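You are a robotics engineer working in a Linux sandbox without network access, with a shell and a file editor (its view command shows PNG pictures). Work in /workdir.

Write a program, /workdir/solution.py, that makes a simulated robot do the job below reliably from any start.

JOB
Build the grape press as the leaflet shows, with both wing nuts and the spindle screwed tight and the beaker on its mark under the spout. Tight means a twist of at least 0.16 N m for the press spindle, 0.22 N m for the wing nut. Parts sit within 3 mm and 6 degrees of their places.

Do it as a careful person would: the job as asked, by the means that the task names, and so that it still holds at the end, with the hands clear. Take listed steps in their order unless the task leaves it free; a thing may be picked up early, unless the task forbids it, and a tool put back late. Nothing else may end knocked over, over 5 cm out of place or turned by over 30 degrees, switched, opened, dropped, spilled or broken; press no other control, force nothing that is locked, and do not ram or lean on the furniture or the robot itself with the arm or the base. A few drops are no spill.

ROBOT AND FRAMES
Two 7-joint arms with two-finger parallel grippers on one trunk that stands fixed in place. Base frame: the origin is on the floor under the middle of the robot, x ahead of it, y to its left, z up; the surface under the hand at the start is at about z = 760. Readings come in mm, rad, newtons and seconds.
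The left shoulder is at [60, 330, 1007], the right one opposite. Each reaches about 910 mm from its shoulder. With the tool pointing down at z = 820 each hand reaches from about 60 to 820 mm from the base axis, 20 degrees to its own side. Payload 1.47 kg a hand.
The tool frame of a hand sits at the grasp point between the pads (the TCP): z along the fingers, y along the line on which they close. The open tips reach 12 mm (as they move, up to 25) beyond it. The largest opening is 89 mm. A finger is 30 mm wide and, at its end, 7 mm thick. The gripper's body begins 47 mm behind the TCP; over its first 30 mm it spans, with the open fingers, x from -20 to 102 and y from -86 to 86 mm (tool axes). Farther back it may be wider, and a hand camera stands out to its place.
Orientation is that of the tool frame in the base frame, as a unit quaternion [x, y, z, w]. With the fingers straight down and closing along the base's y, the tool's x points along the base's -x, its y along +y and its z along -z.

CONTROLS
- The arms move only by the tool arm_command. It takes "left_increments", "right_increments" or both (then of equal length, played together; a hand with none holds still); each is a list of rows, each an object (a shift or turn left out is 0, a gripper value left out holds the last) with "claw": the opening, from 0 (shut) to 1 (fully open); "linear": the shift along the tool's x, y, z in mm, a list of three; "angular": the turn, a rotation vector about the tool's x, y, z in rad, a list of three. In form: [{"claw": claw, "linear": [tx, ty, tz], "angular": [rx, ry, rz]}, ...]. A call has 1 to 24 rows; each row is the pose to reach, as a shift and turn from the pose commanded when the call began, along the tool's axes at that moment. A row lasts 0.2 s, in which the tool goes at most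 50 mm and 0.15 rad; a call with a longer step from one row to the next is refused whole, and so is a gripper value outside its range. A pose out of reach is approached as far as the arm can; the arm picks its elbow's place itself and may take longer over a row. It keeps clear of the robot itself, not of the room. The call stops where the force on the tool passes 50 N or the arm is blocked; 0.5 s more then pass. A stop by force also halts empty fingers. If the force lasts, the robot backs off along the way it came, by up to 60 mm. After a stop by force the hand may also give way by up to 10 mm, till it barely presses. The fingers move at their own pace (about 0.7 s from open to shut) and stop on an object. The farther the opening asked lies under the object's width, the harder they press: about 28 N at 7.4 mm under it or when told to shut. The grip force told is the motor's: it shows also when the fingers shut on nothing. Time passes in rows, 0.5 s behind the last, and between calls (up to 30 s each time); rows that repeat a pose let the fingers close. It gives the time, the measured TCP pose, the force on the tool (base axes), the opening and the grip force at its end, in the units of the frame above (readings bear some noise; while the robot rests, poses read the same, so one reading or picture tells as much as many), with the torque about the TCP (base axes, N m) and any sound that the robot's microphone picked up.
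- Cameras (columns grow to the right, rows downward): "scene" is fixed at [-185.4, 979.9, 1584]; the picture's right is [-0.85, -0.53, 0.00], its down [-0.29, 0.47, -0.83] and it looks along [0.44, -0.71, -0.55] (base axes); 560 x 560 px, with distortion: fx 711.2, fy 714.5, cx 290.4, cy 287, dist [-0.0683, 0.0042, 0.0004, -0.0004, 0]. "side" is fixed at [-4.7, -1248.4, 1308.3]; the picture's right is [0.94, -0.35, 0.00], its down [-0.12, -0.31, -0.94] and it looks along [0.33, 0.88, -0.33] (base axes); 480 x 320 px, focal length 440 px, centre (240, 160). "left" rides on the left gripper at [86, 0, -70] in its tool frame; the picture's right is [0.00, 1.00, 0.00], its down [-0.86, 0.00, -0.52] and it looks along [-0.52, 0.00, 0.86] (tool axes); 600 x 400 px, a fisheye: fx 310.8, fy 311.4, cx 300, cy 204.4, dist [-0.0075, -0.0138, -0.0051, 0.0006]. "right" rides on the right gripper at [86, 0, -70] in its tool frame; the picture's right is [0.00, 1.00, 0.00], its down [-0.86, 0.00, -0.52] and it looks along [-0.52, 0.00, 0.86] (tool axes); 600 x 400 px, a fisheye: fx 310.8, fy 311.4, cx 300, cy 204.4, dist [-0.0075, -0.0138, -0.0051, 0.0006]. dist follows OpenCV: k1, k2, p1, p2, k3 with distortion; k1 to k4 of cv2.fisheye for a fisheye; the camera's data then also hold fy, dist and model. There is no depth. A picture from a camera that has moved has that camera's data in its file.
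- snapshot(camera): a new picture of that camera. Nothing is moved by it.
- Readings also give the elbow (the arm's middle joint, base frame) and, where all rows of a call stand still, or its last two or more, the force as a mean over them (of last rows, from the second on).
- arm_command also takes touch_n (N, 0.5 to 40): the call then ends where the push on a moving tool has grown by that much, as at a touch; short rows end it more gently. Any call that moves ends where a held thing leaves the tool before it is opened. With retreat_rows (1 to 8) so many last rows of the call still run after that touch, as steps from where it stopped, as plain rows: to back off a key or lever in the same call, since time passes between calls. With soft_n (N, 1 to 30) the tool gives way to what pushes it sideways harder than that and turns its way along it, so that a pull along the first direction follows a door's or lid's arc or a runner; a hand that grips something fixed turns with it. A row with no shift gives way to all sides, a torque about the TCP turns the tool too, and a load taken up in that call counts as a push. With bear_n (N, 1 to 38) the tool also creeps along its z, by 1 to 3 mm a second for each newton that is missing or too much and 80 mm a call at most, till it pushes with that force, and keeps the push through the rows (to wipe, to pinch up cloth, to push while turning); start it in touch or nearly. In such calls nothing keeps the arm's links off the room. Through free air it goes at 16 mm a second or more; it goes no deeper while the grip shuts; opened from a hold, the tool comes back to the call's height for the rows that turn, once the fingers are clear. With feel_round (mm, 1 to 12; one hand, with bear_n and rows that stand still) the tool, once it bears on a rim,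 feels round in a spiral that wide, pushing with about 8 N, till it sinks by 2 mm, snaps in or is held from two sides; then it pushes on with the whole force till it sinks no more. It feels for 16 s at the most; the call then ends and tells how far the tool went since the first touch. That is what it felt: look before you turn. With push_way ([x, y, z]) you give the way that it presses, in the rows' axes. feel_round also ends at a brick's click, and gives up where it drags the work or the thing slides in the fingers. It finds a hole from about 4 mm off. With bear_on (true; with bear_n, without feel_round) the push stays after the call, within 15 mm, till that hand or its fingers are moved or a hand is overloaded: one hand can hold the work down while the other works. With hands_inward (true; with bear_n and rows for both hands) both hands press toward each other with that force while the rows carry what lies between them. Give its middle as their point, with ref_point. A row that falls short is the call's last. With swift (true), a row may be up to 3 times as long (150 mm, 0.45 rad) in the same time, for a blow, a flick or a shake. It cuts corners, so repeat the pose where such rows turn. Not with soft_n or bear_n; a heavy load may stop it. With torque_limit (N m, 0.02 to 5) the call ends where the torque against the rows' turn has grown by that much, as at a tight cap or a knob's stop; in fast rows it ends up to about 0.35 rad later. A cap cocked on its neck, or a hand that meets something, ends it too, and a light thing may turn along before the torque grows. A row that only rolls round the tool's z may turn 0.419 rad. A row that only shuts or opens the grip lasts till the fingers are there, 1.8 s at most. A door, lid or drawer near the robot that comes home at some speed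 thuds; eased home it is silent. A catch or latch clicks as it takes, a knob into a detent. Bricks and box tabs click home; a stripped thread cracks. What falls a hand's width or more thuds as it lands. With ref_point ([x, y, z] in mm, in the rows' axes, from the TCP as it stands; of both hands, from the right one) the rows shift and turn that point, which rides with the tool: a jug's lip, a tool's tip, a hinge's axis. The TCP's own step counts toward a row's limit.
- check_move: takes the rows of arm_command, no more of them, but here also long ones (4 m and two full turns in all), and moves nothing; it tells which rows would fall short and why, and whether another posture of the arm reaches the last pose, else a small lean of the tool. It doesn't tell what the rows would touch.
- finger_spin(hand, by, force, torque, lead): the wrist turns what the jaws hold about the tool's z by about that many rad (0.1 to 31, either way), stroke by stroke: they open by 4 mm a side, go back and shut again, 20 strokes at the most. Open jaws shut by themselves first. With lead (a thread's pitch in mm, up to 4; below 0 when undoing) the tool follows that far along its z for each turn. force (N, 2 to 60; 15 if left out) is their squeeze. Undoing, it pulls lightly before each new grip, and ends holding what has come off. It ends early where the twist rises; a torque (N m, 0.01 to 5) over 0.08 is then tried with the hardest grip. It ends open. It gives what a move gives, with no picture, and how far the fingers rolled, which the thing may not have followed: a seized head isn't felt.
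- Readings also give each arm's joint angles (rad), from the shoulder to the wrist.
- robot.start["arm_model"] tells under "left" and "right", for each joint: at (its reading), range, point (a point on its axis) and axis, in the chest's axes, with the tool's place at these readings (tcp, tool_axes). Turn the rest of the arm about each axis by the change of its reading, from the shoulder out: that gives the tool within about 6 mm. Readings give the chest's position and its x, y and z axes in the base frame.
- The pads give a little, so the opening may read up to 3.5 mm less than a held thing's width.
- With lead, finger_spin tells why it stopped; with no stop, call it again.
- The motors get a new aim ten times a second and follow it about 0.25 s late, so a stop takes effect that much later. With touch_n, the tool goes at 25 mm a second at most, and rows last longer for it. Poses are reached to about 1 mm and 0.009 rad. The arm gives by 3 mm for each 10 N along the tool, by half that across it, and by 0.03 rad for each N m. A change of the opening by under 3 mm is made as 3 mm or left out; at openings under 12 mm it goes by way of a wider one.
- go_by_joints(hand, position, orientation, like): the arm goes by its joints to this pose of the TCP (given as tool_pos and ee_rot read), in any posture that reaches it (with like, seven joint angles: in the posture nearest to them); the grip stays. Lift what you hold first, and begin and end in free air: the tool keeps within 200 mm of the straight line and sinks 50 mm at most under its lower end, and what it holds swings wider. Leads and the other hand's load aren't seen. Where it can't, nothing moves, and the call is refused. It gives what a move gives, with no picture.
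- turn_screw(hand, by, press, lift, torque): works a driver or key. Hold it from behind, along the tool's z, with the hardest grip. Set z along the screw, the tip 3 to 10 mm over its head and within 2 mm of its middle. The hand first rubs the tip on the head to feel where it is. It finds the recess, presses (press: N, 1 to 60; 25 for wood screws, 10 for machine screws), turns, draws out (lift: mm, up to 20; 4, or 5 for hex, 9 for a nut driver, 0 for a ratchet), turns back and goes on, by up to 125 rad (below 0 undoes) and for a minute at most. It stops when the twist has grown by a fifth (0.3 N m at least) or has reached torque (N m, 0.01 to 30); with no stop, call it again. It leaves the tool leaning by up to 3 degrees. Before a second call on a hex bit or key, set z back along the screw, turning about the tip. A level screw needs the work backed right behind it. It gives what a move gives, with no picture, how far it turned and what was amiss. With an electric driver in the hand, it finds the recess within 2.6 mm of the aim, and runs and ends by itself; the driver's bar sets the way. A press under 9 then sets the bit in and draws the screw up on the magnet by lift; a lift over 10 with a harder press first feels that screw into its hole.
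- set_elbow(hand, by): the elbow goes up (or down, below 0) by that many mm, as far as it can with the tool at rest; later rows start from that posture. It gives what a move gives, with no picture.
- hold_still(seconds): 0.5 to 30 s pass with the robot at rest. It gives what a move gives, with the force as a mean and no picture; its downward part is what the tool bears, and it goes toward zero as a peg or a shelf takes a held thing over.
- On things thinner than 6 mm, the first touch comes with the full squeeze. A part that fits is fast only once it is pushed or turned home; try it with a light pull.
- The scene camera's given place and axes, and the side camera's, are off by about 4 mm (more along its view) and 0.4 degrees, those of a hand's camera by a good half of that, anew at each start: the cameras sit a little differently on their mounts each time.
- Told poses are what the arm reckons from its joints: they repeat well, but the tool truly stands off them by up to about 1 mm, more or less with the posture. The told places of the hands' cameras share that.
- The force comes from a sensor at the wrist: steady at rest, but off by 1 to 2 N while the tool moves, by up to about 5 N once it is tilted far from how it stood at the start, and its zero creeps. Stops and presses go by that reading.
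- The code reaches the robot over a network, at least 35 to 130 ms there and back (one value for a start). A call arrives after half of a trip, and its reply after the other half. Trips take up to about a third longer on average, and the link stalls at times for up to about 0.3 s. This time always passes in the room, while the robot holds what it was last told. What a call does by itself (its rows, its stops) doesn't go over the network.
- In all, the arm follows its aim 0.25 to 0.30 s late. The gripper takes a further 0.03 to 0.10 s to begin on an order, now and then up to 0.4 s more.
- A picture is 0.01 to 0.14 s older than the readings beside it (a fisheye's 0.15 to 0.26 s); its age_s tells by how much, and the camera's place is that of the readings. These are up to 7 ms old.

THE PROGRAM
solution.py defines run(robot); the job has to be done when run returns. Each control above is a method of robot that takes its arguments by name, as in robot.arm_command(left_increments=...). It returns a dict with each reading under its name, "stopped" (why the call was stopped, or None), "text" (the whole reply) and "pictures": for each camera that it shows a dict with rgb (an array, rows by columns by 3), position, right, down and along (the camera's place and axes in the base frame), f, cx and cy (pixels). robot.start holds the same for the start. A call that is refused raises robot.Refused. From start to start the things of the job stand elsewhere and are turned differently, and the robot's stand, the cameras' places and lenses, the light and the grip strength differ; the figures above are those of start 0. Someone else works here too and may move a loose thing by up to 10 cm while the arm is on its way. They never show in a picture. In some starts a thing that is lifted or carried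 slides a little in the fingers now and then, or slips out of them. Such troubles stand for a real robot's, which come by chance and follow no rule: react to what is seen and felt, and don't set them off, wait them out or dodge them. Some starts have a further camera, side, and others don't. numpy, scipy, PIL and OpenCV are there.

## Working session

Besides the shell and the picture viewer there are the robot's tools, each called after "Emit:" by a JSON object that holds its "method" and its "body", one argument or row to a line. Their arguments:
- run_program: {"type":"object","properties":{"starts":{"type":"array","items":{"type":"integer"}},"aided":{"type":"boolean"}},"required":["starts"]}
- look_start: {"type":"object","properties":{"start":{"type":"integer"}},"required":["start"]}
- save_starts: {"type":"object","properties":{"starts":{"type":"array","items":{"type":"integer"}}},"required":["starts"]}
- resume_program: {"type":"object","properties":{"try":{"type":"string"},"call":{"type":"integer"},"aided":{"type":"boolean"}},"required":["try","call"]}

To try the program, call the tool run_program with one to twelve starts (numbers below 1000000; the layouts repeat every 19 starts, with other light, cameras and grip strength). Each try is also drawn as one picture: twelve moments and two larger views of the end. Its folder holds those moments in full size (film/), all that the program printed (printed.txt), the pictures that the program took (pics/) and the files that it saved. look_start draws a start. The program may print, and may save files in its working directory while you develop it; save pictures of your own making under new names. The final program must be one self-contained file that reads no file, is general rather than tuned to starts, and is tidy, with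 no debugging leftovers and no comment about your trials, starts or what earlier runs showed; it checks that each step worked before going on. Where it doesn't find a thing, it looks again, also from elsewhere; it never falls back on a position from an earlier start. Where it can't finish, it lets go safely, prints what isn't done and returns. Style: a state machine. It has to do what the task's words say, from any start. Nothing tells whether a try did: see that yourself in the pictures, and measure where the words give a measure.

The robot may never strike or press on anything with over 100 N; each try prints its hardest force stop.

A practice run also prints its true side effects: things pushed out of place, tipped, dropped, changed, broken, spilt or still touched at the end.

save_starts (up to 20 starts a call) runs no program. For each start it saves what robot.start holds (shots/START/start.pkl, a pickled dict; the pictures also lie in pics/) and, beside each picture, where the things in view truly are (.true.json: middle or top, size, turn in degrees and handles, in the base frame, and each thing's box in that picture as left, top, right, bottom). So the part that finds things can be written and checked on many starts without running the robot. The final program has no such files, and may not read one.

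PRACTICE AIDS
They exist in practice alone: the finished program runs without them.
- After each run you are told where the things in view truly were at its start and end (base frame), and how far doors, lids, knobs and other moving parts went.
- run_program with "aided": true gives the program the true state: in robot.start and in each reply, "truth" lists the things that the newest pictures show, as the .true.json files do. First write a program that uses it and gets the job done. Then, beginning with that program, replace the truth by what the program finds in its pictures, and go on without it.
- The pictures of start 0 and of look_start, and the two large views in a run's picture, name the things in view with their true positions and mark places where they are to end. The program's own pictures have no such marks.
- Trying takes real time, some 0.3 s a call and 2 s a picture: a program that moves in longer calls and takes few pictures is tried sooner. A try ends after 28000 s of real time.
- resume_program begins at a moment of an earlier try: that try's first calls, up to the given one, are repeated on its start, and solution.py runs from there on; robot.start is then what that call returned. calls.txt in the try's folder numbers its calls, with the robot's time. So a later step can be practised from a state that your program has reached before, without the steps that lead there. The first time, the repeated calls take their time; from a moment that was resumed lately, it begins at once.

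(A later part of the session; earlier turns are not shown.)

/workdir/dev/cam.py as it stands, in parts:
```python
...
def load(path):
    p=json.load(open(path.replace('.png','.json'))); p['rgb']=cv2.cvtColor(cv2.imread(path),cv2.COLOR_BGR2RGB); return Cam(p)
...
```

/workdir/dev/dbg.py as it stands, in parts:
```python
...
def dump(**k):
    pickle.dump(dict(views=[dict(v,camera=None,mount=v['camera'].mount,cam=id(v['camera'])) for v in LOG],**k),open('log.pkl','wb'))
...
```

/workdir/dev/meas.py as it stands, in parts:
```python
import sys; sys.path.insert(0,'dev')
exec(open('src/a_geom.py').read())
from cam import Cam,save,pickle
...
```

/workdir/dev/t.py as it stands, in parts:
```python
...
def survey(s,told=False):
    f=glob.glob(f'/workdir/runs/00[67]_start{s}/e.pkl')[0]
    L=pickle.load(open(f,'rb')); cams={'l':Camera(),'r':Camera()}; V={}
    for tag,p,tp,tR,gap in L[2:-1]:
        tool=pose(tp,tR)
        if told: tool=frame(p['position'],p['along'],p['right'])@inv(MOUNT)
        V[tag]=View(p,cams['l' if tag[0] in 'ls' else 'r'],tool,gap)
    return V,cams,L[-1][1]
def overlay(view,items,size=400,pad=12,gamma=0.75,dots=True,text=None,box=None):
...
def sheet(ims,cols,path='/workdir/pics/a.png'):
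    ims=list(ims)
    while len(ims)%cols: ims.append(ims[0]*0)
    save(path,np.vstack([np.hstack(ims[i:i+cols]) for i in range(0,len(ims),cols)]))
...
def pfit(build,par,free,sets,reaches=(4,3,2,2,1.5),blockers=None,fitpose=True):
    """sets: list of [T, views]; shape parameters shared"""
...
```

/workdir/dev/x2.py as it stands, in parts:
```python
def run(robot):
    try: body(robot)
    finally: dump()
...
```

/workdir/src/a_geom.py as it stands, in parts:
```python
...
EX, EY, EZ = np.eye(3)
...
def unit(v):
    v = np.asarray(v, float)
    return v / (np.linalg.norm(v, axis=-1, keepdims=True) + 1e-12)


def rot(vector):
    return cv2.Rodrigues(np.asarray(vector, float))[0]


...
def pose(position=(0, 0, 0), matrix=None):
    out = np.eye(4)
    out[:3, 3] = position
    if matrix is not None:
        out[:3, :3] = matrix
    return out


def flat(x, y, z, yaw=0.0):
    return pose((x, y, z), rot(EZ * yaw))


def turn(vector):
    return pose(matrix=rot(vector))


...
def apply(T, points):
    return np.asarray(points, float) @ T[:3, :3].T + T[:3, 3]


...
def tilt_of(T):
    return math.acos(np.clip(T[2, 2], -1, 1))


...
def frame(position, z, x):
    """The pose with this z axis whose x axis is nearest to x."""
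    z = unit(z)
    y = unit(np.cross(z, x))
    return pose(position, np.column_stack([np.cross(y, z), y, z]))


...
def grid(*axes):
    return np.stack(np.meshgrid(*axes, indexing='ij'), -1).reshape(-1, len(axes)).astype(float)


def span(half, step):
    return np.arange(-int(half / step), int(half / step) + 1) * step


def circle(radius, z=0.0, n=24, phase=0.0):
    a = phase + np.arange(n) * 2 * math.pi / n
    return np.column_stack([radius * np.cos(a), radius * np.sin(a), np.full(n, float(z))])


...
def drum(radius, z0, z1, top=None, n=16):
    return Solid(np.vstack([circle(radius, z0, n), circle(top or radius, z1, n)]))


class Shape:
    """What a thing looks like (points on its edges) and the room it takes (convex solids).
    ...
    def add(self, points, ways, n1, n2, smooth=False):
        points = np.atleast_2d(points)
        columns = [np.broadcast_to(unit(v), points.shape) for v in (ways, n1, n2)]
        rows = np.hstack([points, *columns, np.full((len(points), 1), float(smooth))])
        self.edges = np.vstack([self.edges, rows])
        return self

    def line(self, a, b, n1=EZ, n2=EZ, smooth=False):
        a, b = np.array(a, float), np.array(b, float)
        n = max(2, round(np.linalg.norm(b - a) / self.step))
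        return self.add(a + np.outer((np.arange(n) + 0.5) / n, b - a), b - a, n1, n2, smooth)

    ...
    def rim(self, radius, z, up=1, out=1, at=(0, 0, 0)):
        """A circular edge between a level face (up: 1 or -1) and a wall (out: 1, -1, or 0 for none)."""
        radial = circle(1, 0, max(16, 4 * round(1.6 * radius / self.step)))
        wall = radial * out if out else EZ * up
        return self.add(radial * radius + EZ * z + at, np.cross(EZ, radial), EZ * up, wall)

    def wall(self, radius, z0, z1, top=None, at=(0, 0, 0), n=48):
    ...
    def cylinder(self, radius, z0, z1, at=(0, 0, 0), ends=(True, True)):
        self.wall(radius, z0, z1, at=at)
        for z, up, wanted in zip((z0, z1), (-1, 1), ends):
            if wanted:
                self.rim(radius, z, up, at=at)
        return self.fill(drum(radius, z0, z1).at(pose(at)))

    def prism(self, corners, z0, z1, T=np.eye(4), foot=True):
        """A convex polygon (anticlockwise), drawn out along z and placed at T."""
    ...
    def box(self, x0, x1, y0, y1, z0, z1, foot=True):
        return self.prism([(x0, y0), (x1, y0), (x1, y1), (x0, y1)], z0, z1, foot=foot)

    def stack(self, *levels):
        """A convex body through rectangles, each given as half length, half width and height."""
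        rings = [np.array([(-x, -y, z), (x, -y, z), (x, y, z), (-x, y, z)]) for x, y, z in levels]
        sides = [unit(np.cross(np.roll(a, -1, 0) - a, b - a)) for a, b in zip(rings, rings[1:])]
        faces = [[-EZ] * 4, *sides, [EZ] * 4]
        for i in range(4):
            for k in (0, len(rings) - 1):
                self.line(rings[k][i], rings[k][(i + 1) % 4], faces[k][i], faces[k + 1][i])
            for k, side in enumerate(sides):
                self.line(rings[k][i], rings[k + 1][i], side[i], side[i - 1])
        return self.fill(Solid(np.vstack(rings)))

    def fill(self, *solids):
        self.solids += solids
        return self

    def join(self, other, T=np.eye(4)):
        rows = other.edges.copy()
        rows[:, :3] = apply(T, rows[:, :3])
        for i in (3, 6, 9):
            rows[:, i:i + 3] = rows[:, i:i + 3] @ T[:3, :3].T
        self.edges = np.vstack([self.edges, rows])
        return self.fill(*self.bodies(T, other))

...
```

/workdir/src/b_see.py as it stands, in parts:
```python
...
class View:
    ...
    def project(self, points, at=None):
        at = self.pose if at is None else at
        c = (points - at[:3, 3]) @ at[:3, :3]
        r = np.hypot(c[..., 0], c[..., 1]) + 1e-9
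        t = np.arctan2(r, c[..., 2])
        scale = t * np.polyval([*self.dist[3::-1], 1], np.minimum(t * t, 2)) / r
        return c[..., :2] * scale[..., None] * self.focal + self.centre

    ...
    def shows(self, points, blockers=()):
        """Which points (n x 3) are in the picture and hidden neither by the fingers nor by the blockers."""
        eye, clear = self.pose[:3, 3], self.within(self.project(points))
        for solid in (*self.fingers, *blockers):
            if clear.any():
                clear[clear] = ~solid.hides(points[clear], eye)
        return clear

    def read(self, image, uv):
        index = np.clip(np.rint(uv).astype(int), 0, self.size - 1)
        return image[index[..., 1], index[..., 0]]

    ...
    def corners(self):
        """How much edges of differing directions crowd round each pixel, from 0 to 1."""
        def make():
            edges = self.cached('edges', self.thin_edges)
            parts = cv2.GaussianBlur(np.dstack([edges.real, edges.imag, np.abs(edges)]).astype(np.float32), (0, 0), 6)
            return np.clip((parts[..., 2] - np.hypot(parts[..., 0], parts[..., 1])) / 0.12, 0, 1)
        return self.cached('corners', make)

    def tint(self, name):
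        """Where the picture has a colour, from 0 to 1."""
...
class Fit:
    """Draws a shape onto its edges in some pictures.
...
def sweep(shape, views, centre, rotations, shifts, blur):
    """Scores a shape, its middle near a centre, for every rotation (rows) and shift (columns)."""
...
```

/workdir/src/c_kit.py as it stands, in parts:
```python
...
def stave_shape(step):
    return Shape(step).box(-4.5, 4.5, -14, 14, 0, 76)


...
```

View /workdir/pics/a.png

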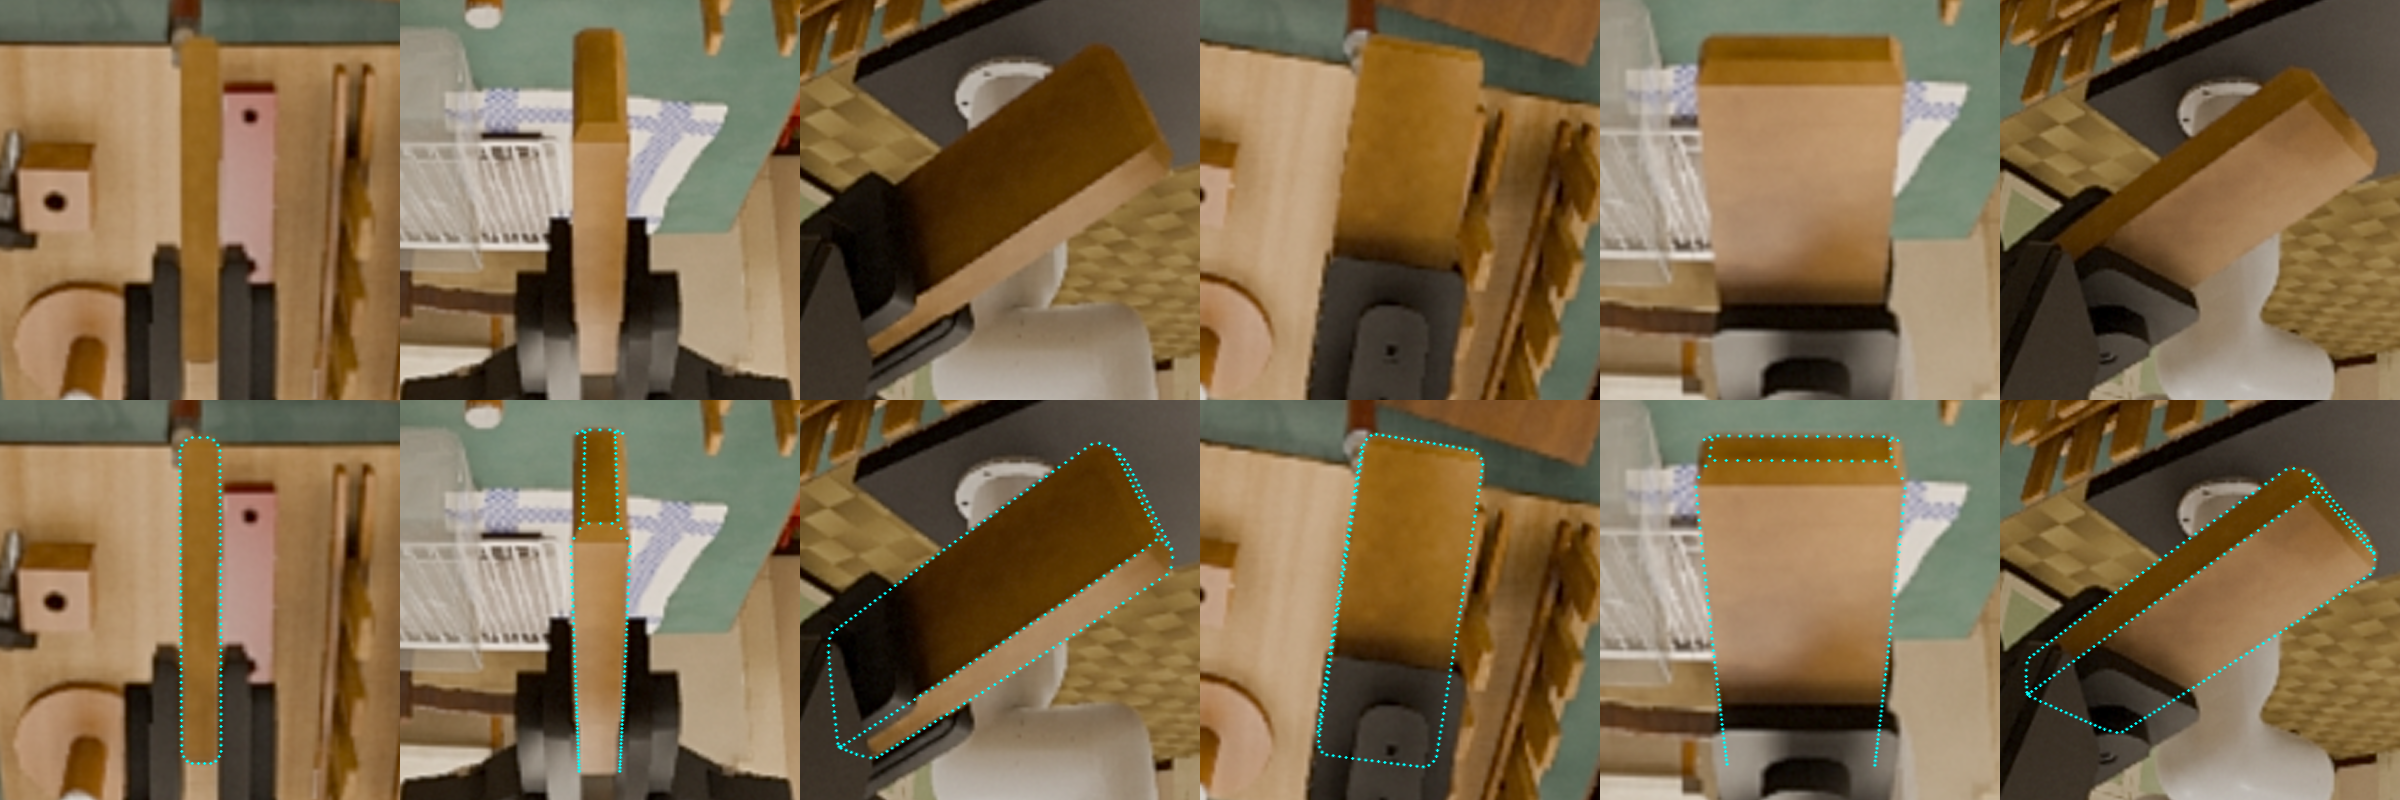

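```bash
cd /workdir; python3 - <<'E'
s=open('src/c_kit.py').read()
s=s.replace("return Shape(step).box(-4.5, 4.5, -14, 14, 0, 76)","return Shape(step).stack((2.7, 12.2, 0), (4.5, 14, 3), (4.5, 14, 73), (2.7, 12.2, 76))")
s+='''

def lying(axes, spins, period):
    """Rotations that point a part's z along each axis, spun about it in so many steps of a period."""
    out = []
    for axis in axes:
        base = frame((0, 0, 0), axis, np.cross(EZ, axis) if abs(axis[2]) < 0.999 else EX)[:3, :3]
        out += [base @ rot(EZ * period * k / spins) for k in range(spins)]
    return np.array(out)


def directions(step, low=-90, high=90):
    """Directions about step degrees apart, between two elevations."""
    out = []
    for up in np.radians(np.arange(high, low - 1, -step)):
        out += list(circle(math.cos(up), math.sin(up), max(1, round(360 * math.cos(up) / step))))
    return out


class Kind:
    """A sort of part: its shape, how to spot it and the ways it may lie."""

    def __init__(self, name, build, step, tint, probes, usual, unusual, busy=False, sure=0.55):
        self.name, self.shape, self.rough = name, build(step), build(2 * step)
        self.tint, self.probes, self.busy, self.sure = tint, probes, busy, sure
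        self.usual, self.unusual = usual, unusual
        self.middle = self.rough.edges[:, :3].mean(0)
        self.corners = np.vstack([s.corners for s in self.shape.solids])
        self.radius = np.linalg.norm(self.corners - self.middle, axis=1).max()


UPRIGHT = [EZ]
PRESS = Kind('press base', press_shape, 4, 'red', circle(35, 0, 8),
             np.array([rot(EZ * a) for a in span(0.5, 0.06)]), lying(UPRIGHT, 90, 2 * math.pi))
STAVE = Kind('stave', stave_shape, 2, 'warm', circle(6, 0, 4),
             lying(directions(9, 0, 0)[:20], 2, math.pi), lying(directions(11, 0), 8, math.pi), busy=True)
HOOP = Kind('lower hoop', hoop_shape, 3, 'black', circle(65.5, 6, 20),
            lying(UPRIGHT, 30, math.pi), lying(directions(9, 45), 20, math.pi))
RING = Kind('top ring', ring_shape, 3, 'grey', circle(60, 8, 20),
            lying(UPRIGHT, 30, math.pi), lying(directions(9, 45), 20, math.pi))
PLUNGER = Kind('plunger', plunger_shape, 3, 'grey', circle(6, 58, 4),
               lying(UPRIGHT, 1, math.pi), lying(directions(9, 0), 1, math.pi))
YOKE = Kind('yoke', yoke_shape, 3, 'red', circle(10, 8, 6),
            lying(UPRIGHT, 60, math.pi), lying(directions(15, 0), 36, math.pi))
NUT = Kind('wing nut', nut_shape, 1.5, 'warm', circle(5, 0, 4),
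           lying(directions(15), 12, math.pi), None, busy=True, sure=0.5)
SPINDLE = Kind('spindle', spindle_shape, 1.5, 'black', circle(12, 6, 8),
               lying(directions(9, 0, 54), 2, math.pi / 3), lying(directions(10), 2, math.pi / 3), sure=0.45)
BEAKER = Kind('beaker', beaker_shape, 2, 'blue', circle(24, 8, 12),
              lying(directions(9, 45), 1, math.pi), lying(directions(10), 1, math.pi))
'''
open('src/c_kit.py','w').write(s)
s=open('src/a_geom.py').read()
s=s.replace("            for k in (0, len(rings) - 1):\n                self.line(rings[k][i]","            for k in range(len(rings)):\n                self.line(rings[k][i]")
open('src/a_geom.py','w').write(s)
E
cat > src/c_spot.py <<'E'


def hints(kind, views, places, count):
    """The places whose colour and clutter speak most for a part of this kind."""
    total, seen = np.zeros(len(places)), np.zeros(len(places))
    for view in views:
        image = view.tint(kind.tint) * view.corners() if kind.busy else view.tint(kind.tint)
        shown = view.shows(places)
        total += shown * np.sqrt(view.read(image, view.project(places[:, None] + kind.probes)).mean(1))
        seen += shown
    merit, best = total / (seen + 0.5), []
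    while len(best) < count and merit.max() > 0.15:
        best.append(places[merit.argmax()])
        merit[np.linalg.norm(places - best[-1], axis=1) < 24] = 0
    return best


def spot(kind, views, centre, rotations, blockers=(), half=15, rise=9, tries=5):
    """Fits of a part near a place, the best first."""
    views = [v for v in views if v.shows(centre[None])[0]]
    if not views:
        return []
    pixel = min(np.linalg.norm(v.pose[:3, 3] - centre) / v.focal[0] for v in views)
    shifts = grid(span(half, 3), span(half, 3), span(rise, 4.5))
    scores = sweep(kind.rough, views, centre, rotations, shifts, float(np.clip(round(1.8 / pixel), 2, 3)))
    merit, fits = scores.max(1), []
    for _ in range(min(tries, len(rotations))):
        k = merit.argmax()
        T = pose(centre + shifts[scores[k].argmax()] - rotations[k] @ kind.middle, rotations[k])
        fits.append(Fit(kind.shape, T, views, blockers=blockers).run(5, 4, 3, 2))
        merit[np.einsum('nij,ij->n', rotations, rotations[k]) > 1 + 2 * math.cos(0.45)] = -np.inf
        if merit.max() < 0.5 * scores.max():
            break
    return sorted(fits, key=lambda fit: -fit.evidence)
E
cat > /tmp/m.py <<'E'
exec(open('dev/t.py').read())
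R={}
def calib(s):
    V,cams,tr=survey(s,True); b=[t for t in tr if t['name']=='grape press base'][0]
    a=math.radians(b['yaw']+90); T0=flat(b['centre'][0]+30*math.cos(a),b['centre'][1]+30*math.sin(a),0,a)
    f=Fit(PRESS.shape,T0,[V[k] for k in('p0','p1','p2','r0','r1')],(5,5,.5,1e-3,1e-3,.1),camera=cams['r']).run(5,4,3,2,2,1.5)
    return V,f.T,tr
ims=[]
for s in range(19):
    V,P,tr=calib(s); t0=time.time()
    vs=[V[k] for k in('r0','r1')]
    places=grid(P[0,3]+np.arange(-230,150,5),P[1,3]+np.arange(-520,-350,5),[775])
    hs=hints(NUT,vs,places,8); out=[]
    for c in hs:
        f=spot(NUT,vs,c,NUT.usual,half=9,tries=3)[0]; out.append(f)
    t1=time.time()-t0
    print(s,round(t1,1),[(round(f.match,2),round(f.evidence)) for f in out],end=' | ')
    out.sort(key=lambda f:-f.evidence); got=[]
    for f in out:
        c=apply(f.T,NUT.middle)
        if len(got)==2 or any(np.linalg.norm(c-apply(g.T,NUT.middle))<20 for g in got): continue
        near=[V[k] for k in('n0','n1','n2','n3')]
        fs=spot(NUT,near,c,NUT.usual,half=6)
        if not fs: continue
        g=fs[0]; got.append(g); print([(round(x.match,2),round(x.evidence)) for x in fs[:3]],round(math.degrees(math.acos(np.clip(f.T[:3,2]@g.T[:3,2],-1,1)))),end=' ')
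        v=min(g.views,key=lambda v:np.linalg.norm(v.pose[:3,3]-c))
        ims.append(overlay(v,[(NUT.shape,g.T)],200,text=f'{s} {g.match:.2f}'))
    print(); R[s]=[g.T for g in got]
sheet(ims,10); pickle.dump(R,open('/tmp/nuts.pkl','wb'))
E
time python3 /tmp/m.py
```

```text
0 1.4 [(np.float64(0.7), 126), (np.float64(0.77), 152), (np.float64(0.5), 40), (np.float64(0.33), -24), (np.float64(0.34), -5), (np.float64(0.38), -6), (np.float64(0.38), -5), (np.float64(0.35), -8)] | [(np.float64(0.72), 264), (np.float64(0.72), 262)] 4 [(np.float64(0.73), 282), (np.float64(0.73), 282), (np.float64(0.73), 281)] 6 
1 1.6 [(np.float64(0.6), 84), (np.float64(0.46), 27), (np.float64(0.41), 5), (np.float64(0.44), 21), (np.float64(0.32), -20), (np.float64(0.39), -3), (np.float64(0.31), -33), (np.float64(0.26), -47)] | [(np.float64(0.71), 180), (np.float64(0.71), 176), (np.float64(0.49), 48)] 3 [(np.float64(0.7), 255), (np.float64(0.7), 252), (np.float64(0.61), 181)] 27 
2 1.6 [(np.float64(0.76), 155), (np.float64(0.48), 37), (np.float64(0.41), 4), (np.float64(0.37), -9), (np.float64(0.45), 17), (np.float64(0.25), -43), (np.float64(0.34), -18), (np.float64(0.46), 24)] | [(np.float64(0.71), 260), (np.float64(0.71), 258)] 8 [(np.float64(0.69), 254), (np.float64(0.69), 254)] 13 
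3 1.5 [(np.float64(0.58), 78), (np.float64(0.64), 94), (np.float64(0.41), 8), (np.float64(0.31), -27), (np.float64(0.39), -2), (np.float64(0.5), 14), (np.float64(0.33), -22), (np.float64(0.32), -28)] | [(np.float64(0.69), 236), (np.float64(0.68), 235), (np.float64(0.43), 23)] 1 [(np.float64(0.63), 186), (np.float64(0.63), 181), (np.float64(0.53), 106)] 3 
4 1.4 [(np.float64(0.58), 83), (np.float64(0.6), 41), (np.float64(0.37), -10), (np.float64(0.4), 1), (np.float64(0.41), 5), (np.float64(0.31), -35), (np.float64(0.38), -5), (np.float64(0.38), -5)] | [(np.float64(0.7), 244), (np.float64(0.69), 241), (np.float64(0.69), 236)] 1 [(np.float64(0.72), 251), (np.float64(0.39), -4)] 2 
5 1.4 [(np.float64(0.59), 70), (np.float64(0.64), 101), (np.float64(0.39), -1), (np.float64(0.43), 5), (np.float64(0.4), 2), (np.float64(0.37), -7), (np.float64(0.65), 104), (np.float64(0.36), -11)] | [(np.float64(0.65), 195), (np.float64(0.64), 193), (np.float64(0.54), 111)] 4 [(np.float64(0.67), 206), (np.float64(0.6), 155)] 5 
6 1.5 [(np.float64(0.65), 96), (np.float64(0.43), 13), (np.float64(0.33), -20), (np.float64(0.41), 5), (np.float64(0.4), 1), (np.float64(0.42), 7), (np.float64(0.31), -25), (np.float64(0.35), -12)] | [(np.float64(0.65), 197), (np.float64(0.54), 114), (np.float64(0.47), 49)] 3 [(np.float64(0.59), 153), (np.float64(0.57), 136)] 8 
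7 1.6 [(np.float64(0.75), 149), (np.float64(0.69), 125), (np.float64(0.36), -12), (np.float64(0.43), 15), (np.float64(0.35), -13), (np.float64(0.45), 22), (np.float64(0.33), -24), (np.float64(0.36), -13)] | [(np.float64(0.75), 304), (np.float64(0.75), 303), (np.float64(0.75), 303)] 0 [(np.float64(0.71), 245), (np.float64(0.32), -57)] 3 
8 1.7 [(np.float64(0.61), 84), (np.float64(0.57), 74), (np.float64(0.4), 3), (np.float64(0.37), -12), (np.float64(0.41), 8), (np.float64(0.26), -51), (np.float64(0.44), 19), (np.float64(0.22), -47)] | [(np.float64(0.64), 196), (np.float64(0.63), 195), (np.float64(0.63), 194)] 6 [(np.float64(0.62), 187), (np.float64(0.48), 65)] 6 
9 1.6 [(np.float64(0.69), 114), (np.float64(0.61), 93), (np.float64(0.4), 3), (np.float64(0.44), 20), (np.float64(0.4), 3), (np.float64(0.37), -8), (np.float64(0.4), 0), (np.float64(0.37), -5)] | [(np.float64(0.73), 268), (np.float64(0.73), 265), (np.float64(0.6), 159)] 1 [(np.float64(0.68), 225), (np.float64(0.68), 221), (np.float64(0.53), 104)] 3 
10 1.5 [(np.float64(0.72), 133), (np.float64(0.66), 108), (np.float64(0.48), 30), (np.float64(0.42), 11), (np.float64(0.38), 0), (np.float64(0.34), -16), (np.float64(0.41), 6), (np.float64(0.19), -82)] | [(np.float64(0.7), 233), (np.float64(0.63), 178), (np.float64(0.43), 28)] 2 [(np.float64(0.7), 242), (np.float64(0.44), 35), (np.float64(0.38), -17)] 13 
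11 1.7 [(np.float64(0.67), 114), (np.float64(0.27), -38), (np.float64(0.67), 80), (np.float64(0.48), 28), (np.float64(0.66), 113), (np.float64(0.28), -34), (np.float64(0.33), -25), (np.float64(0.37), -9)] | [(np.float64(0.68), 229), (np.float64(0.68), 226), (np.float64(0.49), 74)] 4 [(np.float64(0.73), 247), (np.float64(0.73), 245), (np.float64(0.33), -41)] 4 
12 1.5 [(np.float64(0.54), 58), (np.float64(0.57), 68), (np.float64(0.44), 17), (np.float64(0.32), -22), (np.float64(0.29), -33), (np.float64(0.36), -11), (np.float64(0.52), 14), (np.float64(0.35), -12)] | [(np.float64(0.6), 144), (np.float64(0.5), 72)] 1 [(np.float64(0.61), 180)] 4 
13 1.7 [(np.float64(0.64), 95), (np.float64(0.5), 41), (np.float64(0.48), 28), (np.float64(0.41), 7), (np.float64(0.35), -16), (np.float64(0.33), -17), (np.float64(0.34), -23), (np.float64(0.35), -17)] | [(np.float64(0.64), 194), (np.float64(0.64), 193), (np.float64(0.63), 186)] 5 [(np.float64(0.61), 167), (np.float64(0.6), 158), (np.float64(0.39), -2)] 13 
14 1.7 [(np.float64(0.65), 103), (np.float64(0.4), 1), (np.float64(0.39), 0), (np.float64(0.43), 12), (np.float64(0.38), -3), (np.float64(0.25), -49), (np.float64(0.15), -86), (np.float64(0.36), -12)] | [(np.float64(0.68), 229), (np.float64(0.68), 229), (np.float64(0.34), -47)] 4 [(np.float64(0.26), -97)] 35 
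15 1.7 [(np.float64(0.41), 7), (np.float64(0.71), 120), (np.float64(0.63), 87), (np.float64(0.25), -41), (np.float64(0.4), 2), (np.float64(0.25), -44), (np.float64(0.35), -16), (np.float64(0.36), -11)] | [(np.float64(0.7), 242), (np.float64(0.7), 241), (np.float64(0.64), 184)] 2 [(np.float64(0.67), 211), (np.float64(0.55), 120)] 3 
16 1.7 [(np.float64(0.68), 117), (np.float64(0.71), 130), (np.float64(0.47), 31), (np.float64(0.36), -16), (np.float64(0.37), -8), (np.float64(0.41), 5), (np.float64(0.36), -16), (np.float64(0.38), -8)] | [(np.float64(0.65), 204), (np.float64(0.51), 92), (np.float64(0.5), 88)] 5 [(np.float64(0.64), 201), (np.float64(0.49), 77), (np.float64(0.4), 5)] 1 
17 1.6 [(np.float64(0.67), 102), (np.float64(0.68), 116), (np.float64(0.37), -11), (np.float64(0.33), -22), (np.float64(0.29), -32), (np.float64(0.35), -19), (np.float64(0.29), -34), (np.float64(0.36), -10)] | [(np.float64(0.69), 233), (np.float64(0.69), 231)] 3 [(np.float64(0.72), 232), (np.float64(0.72), 231)] 1 
18 1.6 [(np.float64(0.69), 107), (np.float64(0.69), 119), (np.float64(0.51), 39), (np.float64(0.52), 49), (np.float64(0.35), -17), (np.float64(0.37), -8), (np.float64(0.4), 3), (np.float64(0.36), -9)] | [(np.float64(0.76), 293), (np.float64(0.75), 292), (np.float64(0.5), 84)] 2 [(np.float64(0.74), 259), (np.float64(0.53), 105)] 1 
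real	0m49.770s
user	1m35.652s
sys	0m0.693s
```

View /workdir/pics/a.png

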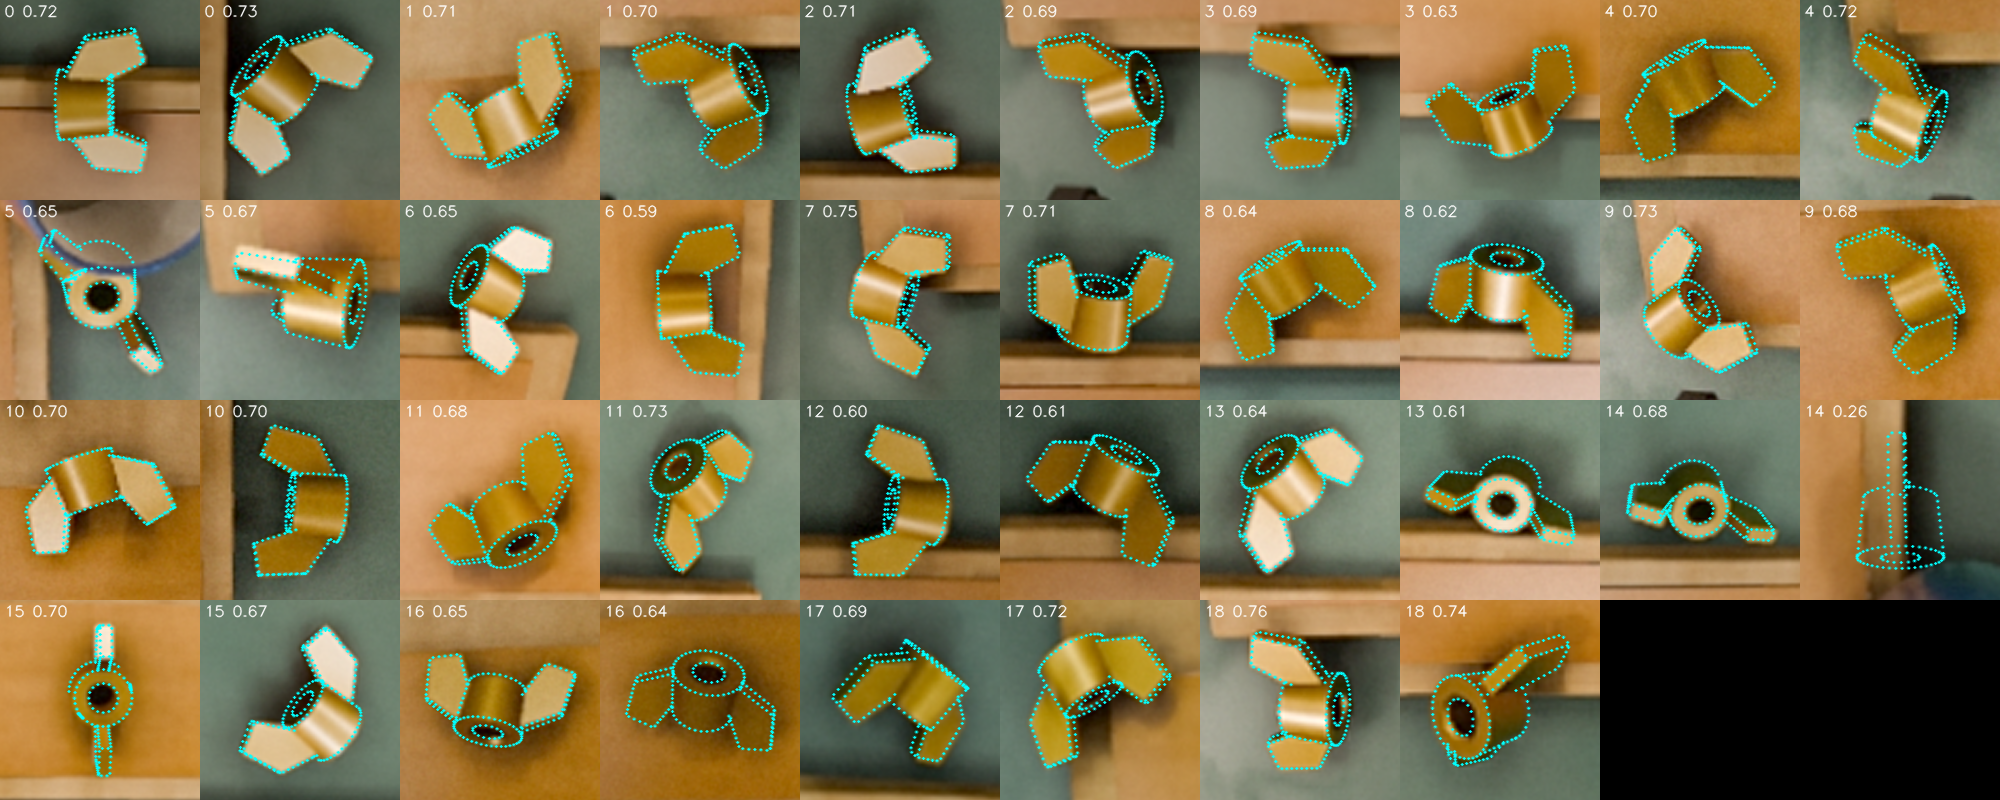

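```bash
cd /workdir; cat >> dev/t.py <<'E'
def calib(s):
    V,cams,tr=survey(s,True); b=[t for t in tr if t['name']=='grape press base'][0]
    a=math.radians(b['yaw']+90); T0=flat(b['centre'][0]+30*math.cos(a),b['centre'][1]+30*math.sin(a),0,a)
    f=Fit(PRESS.shape,T0,[V[k] for k in('p0','p1','p2','r0','r1')],(5,5,.5,1e-3,1e-3,.1),camera=cams['r']).run(5,4,3,2,2,1.5)
    g=Fit(PRESS.shape,f.T,[V[k] for k in('l0','l1','s0','s1')],(1,1,.3,1e-3,1e-3,.003),camera=cams['l']).run(6,5,4,3,2,2,1.5)
    return V,f.T,tr
np.set_printoptions(legacy='1.25')
E
export OPENBLAS_NUM_THREADS=1; cat > /tmp/m.py <<'E'
exec(open('dev/t.py').read())
R=pickle.load(open('/tmp/nuts.pkl','rb')); R[14]=R[14][:1]
sets=[]; S={}
for s in range(19):
    V,P,tr=S[s]=calib(s)
    for T in R[s]: sets.append([T,[V[k] for k in('n0','n1','n2','n3') if np.linalg.norm(V[k].pose[:3,3]-T[:3,3])<240]])
def nut(p):
    s=Shape(1.5).wall(p['r0'],0,p['h'],p['r1'],n=48).rim(p['r0'],0,-1).rim(p['r1'],p['h']).rim(p['rh'],p['h'],1,0).rim(p['rb'],0,-1,0).fill(drum(p['r0'],0,p['h'],p['r1']))
    w=[(p['x1'],p['z1']),(p['x2'],p['z2']),(p['x3'],p['z3']),(p['x4'],p['z4']),(p['x5'],p['z5'])]
    for k in (0,1): s.prism(w,-p['t'],p['t'],turn(EZ*k*math.pi)@turn(EX*math.pi/2))
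    return s
p=dict(r0=9,r1=7.8,h=13,rh=4,rb=4,x1=8,z1=1.5,x2=18.3,z2=7.5,x3=20,z3=19.5,x4=12,z4=21.5,x5=7,z5=10.5,t=1.5)
p=pfit(nut,p,[k for k in p],sets,(2.5,2,2,1.5,1.5))
for T,_ in sets:
    low=apply(T,NUT.corners)[:,2].min()
    print('(%d,%d,%.1f)'%(np.degrees(np.arcsin(T[2,2])),abs(np.degrees(np.arcsin(T[2,0]))),low),end=' ')
ims=[overlay(vs[0],[(nut(p),T)],300,pad=6) for T,vs in sets[:6] if vs]
print()
SP={}
for s in range(19):
    V,P,tr=S[s]; vs=[V[k] for k in('l0','l1','s0','s1')]; t0=time.time()
    places=grid(P[0,3]+np.arange(-20,260,5),P[1,3]+np.arange(100,400,5),[785])
    out=[spot(SPINDLE,vs,c,SPINDLE.usual,half=21,tries=3)[0] for c in hints(SPINDLE,vs,places,4)]
    f=max(out,key=lambda f:f.evidence); SP[s]=[f.T,f.views]
    print(s,[(round(f.match,2),round(f.evidence)) for f in out],round(90-np.degrees(tilt_of(f.T))),round(time.time()-t0,1))
    ims.append(overlay(V['s0'],[(SPINDLE.shape,f.T)],300,text=str(s)))
sheet(ims[:24],6)
def sp(p):
    s=Shape(1.5).cylinder(p['rp'],p['zt'],-30,ends=(True,False)).cylinder(p['rt'],-30,-18,ends=(False,False)).cylinder(p['rc'],p['z2'],0,ends=(True,False))
    n=102; e=circle(1,0,n)*(p['rk']+p['lk']*np.cos(12*math.pi*np.arange(n)/n))[:,None]; w=np.roll(e,-1,0)-np.roll(e,1,0); nn=unit(np.cross(w,EZ))
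    return s.add(e,w,-EZ,nn).add(e+p['hk']*EZ,w,EZ,nn).fill(drum(23,0,11,n=12))
q=dict(rp=5.3,zt=-53,rt=6,z2=-18,rc=11,rk=24,lk=1.7,hk=12)
pfit(sp,q,list(q),list(SP.values()),(3,2.5,2,2,1.5))
pickle.dump({s:v[0] for s,v in SP.items()},open('/tmp/sp.pkl','wb'))
E
time python3 /tmp/m.py
```

```text
{'r0': 8.76, 'r1': 7.95, 'h': 13.26, 'rh': 3.81, 'rb': 5.35, 'x1': 7.62, 'z1': 2.16, 'x2': 18.05, 'z2': 8.1, 'x3': 20.07, 'z3': 20.11, 'x4': 11.83, 'z4': 22.2, 'x5': 6.17, 'z5': 10.89, 't': 1.92} med 0.36
(-3,0,770.2) (-3,0,760.2) (-4,15,772.2) (0,20,759.7) (-4,11,760.5) (-2,17,759.7) (0,18,758.8) (10,15,768.5) (-4,16,772.7) (0,19,759.7) (89,0,760.2) (-3,54,760.4) (2,20,759.9) (-4,15,772.6) (-4,0,772.9) (-4,15,762.6) (-6,0,772.2) (0,19,759.6) (-4,15,772.5) (-2,14,772.1) (5,18,770.8) (-4,15,760.7) (-34,0,772.9) (-3,14,760.5) (-3,19,760.1) (1,19,759.9) (-3,14,759.9) (89,0,760.2) (89,0,761.7) (88,1,772.4) (-4,15,761.1) (-33,0,772.2) (-33,0,772.1) (-3,14,759.2) (4,0,770.5) (-3,15,758.3) (-49,25,759.7) 
0 [(0.71, 320), (0.19, -205), (0.71, 316), (0.71, 317)] 21 2.0
1 [(0.32, -87), (0.34, -68), (0.41, 12), (0.4, -1)] 0 1.7
2 [(0.58, 187), (0.22, -149), (0.38, -16), (0.3, -78)] 20 1.5
3 [(0.48, 76), (0.33, -68), (0.3, -115), (0.25, -154)] 23 1.7
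4 [(0.8, 330), (0.8, 330), (0.65, 192), (0.57, 133)] 32 1.8
5 [(0.57, 180), (0.58, 187), (0.22, -139), (0.16, -171)] 31 1.9
6 [(0.65, 193), (0.64, 188), (0.65, 191), (0.42, 13)] 32 1.4
7 [(0.3, -105), (0.29, -119), (0.34, -68), (0.38, -20)] 10 1.7
8 [(0.33, -75), (0.43, 34), (0.36, -30), (0.56, 194)] 7 1.5
9 [(0.56, 179), (0.29, -121), (0.3, -102), (0.55, 173)] 21 1.7
10 [(0.32, -61), (0.6, 198), (0.33, -50), (0.33, -77)] 21 1.6
11 [(0.72, 317), (0.72, 319), (0.32, -60), (0.29, -84)] 22 1.8
12 [(0.32, -61), (0.44, 30), (0.44, 34), (0.29, -80)] 14 1.4
13 [(0.69, 268), (0.2, -186), (0.22, -141), (0.25, -124)] 30 1.4
14 [(0.54, 133), (0.48, 76), (0.56, 158), (0.35, -50)] 24 1.6
15 [(0.34, -55), (0.57, 180), (0.35, -44), (0.57, 180)] 21 1.7
16 [(0.61, 233), (0.34, -65), (0.34, -52), (0.33, -72)] 21 1.7
17 [(0.74, 320), (0.4, 2), (0.74, 322), (0.73, 312)] 22 2.1
18 [(0.31, -93), (0.65, 256), (0.24, -159), (0.69, 296)] 21 2.0
{'rp': 4.37, 'zt': -54.59, 'rt': 5.16, 'z2': -18.3, 'rc': 10.7, 'rk': 23.77, 'lk': 1.67, 'hk': 11.72} med 0.48
real	0m41.948s
user	0m37.816s
sys	0m4.213s
```

View /workdir/pics/a.png

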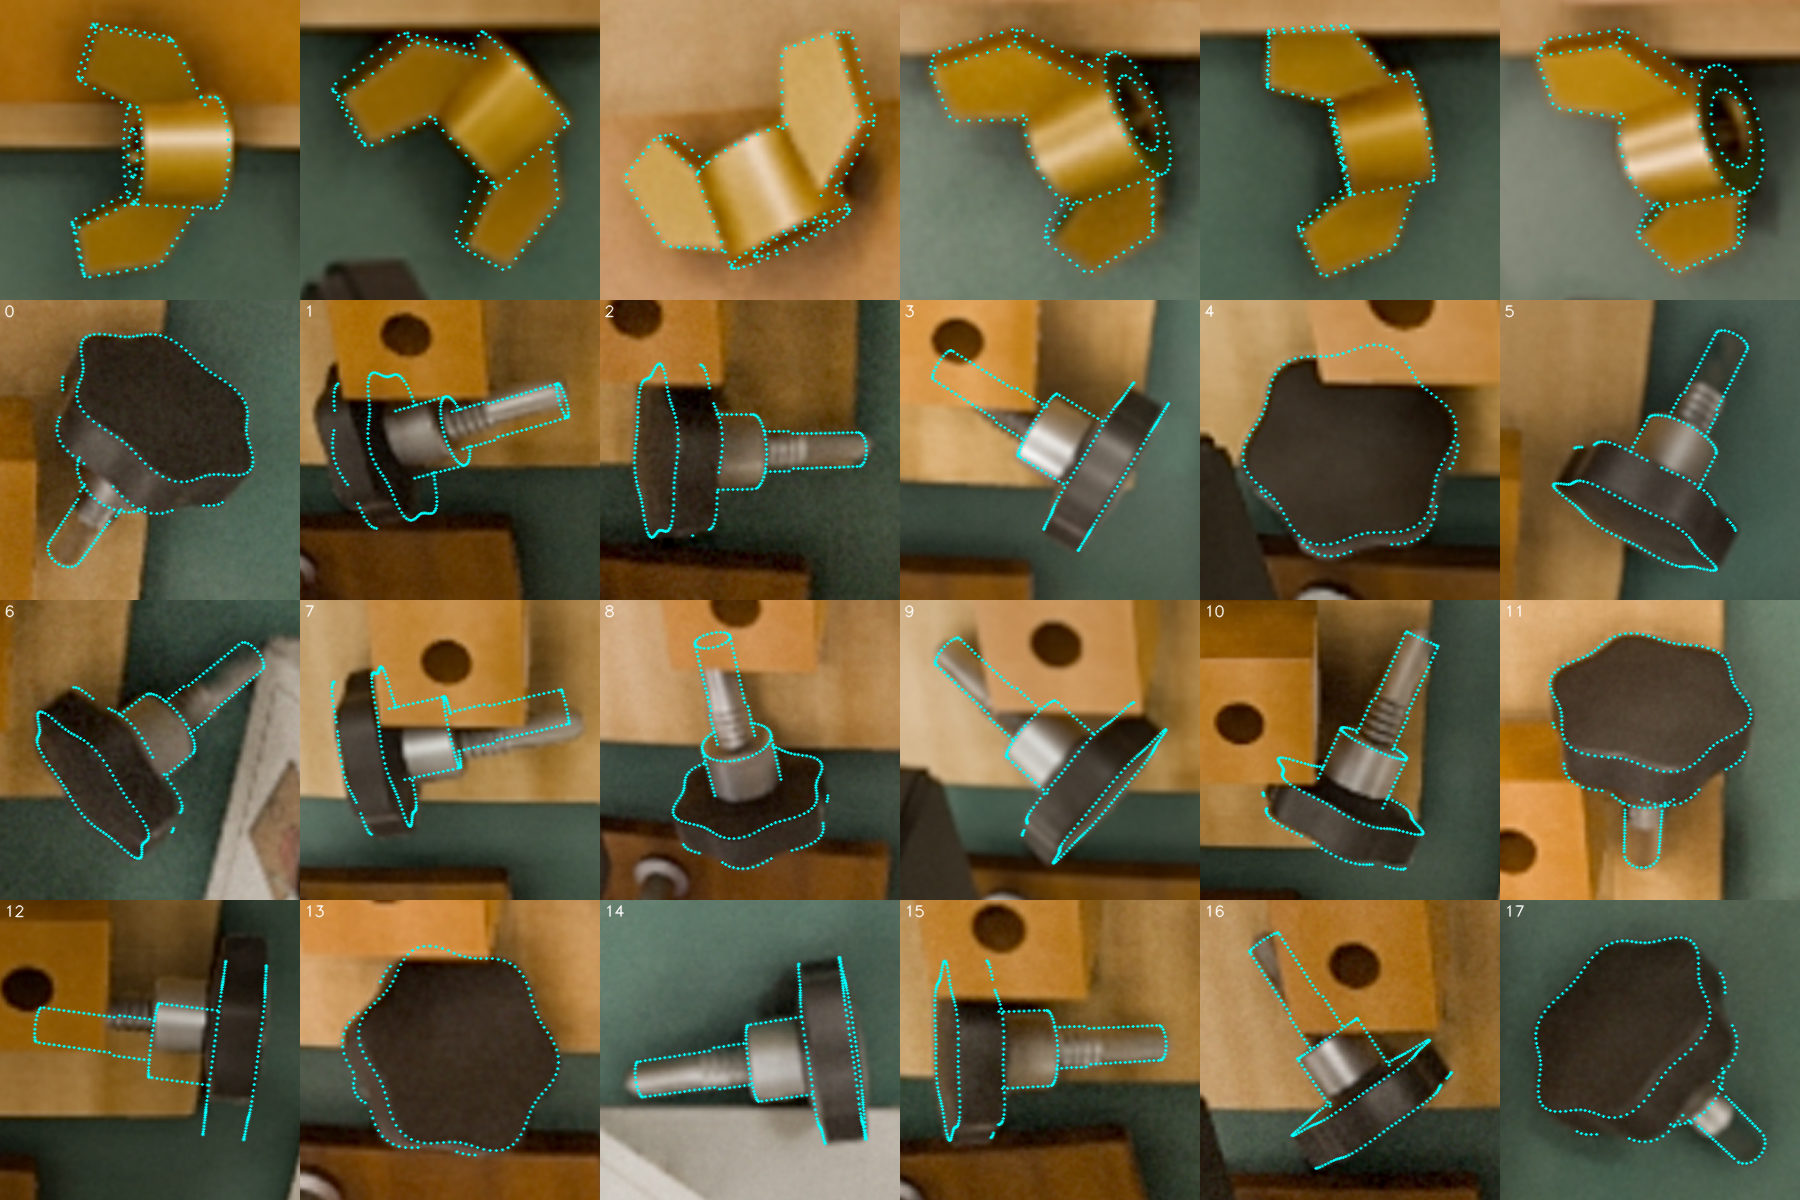

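```bash
cd /workdir; export OPENBLAS_NUM_THREADS=1; cat > /tmp/m.py <<'E'
exec(open('dev/t.py').read())
S={s:calib(s) for s in (0,2,3,9,13,14,16)}
def rack(p):
    s=Shape(4).box(p['x0'],p['x1'],-p['y'],p['y'],760,770,foot=False)
    for x in (-125,-70):
        for k in (-1,1): s.box(*sorted((x+k*p['ri'],x+k*p['ro'])),-p['rl'],p['rl'],770,p['rh'],foot=False)
        for y in range(-104,105,52): s.join(STAVE.rough,pose((x,y,770)))
    s.box(p['bx']-p['b'],p['bx']+p['b'],p['by']-p['b'],p['by']+p['b'],770,p['bh'],foot=False).rim(p['br'],p['bh'],1,0,(p['bx'],p['by'],0))
    return s
p=dict(x0=-155,x1=155,y=135,ri=5,ro=10,rl=122,rh=790,bx=100,by=-56,b=20,bh=810,br=6.7)
sets=[]
for s,(V,P,tr) in S.items():
    st=[t for t in tr if t['name']=='oak stave']; c=np.mean([t['centre'] for t in st],0); a=math.radians(st[0]['yaw']+90)
    sets.append([flat(c[0],c[1],0,a)@pose((97.5,0,0)),[V[k] for k in('l0','l1','s0','s1')]])
pfit(rack,p,[],sets,(5,4))
p=pfit(rack,p,list(p),sets,(5,4,3,2,2))
ims=[overlay(v,[(rack(p),sets[0][0])],600) for v in sets[0][1][:2]]
def tray(p):
    s=Shape(4).box(-p['x'],p['x'],-p['y'],p['y'],760,770,foot=False)
    return s.box(-p['sx'],p['sx'],p['s0'],p['s1'],770,p['sh'],foot=False)
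V,P,tr=S[0]; v=V['r0']
im=overlay(v,[],600,box=(0,-100,600,500)); ims.append(im)
sys.path.insert(0,'dev'); 
g=grid(np.arange(200,620,1.),np.arange(-500,-100,1.),[770]); uv=v.project(g).reshape(420,400,2).astype(np.float32)
ims.append(cv2.resize(cv2.remap(v.rgb,uv,None,cv2.INTER_CUBIC)[:400],(600,600)))
sheet(ims,4)
E
time python3 /tmp/m.py
```

```text
{} med 0.6Traceback (most recent call last):
  File "/tmp/m.py", line 16, in <module>
    p=pfit(rack,p,list(p),sets,(5,4,3,2,2))
  File "<string>", line 47, in pfit
ValueError: operands could not be broadcast together with shapes (2538,3) (2540,3) 

real	0m2.887s
user	0m2.660s
sys	0m0.219s
```

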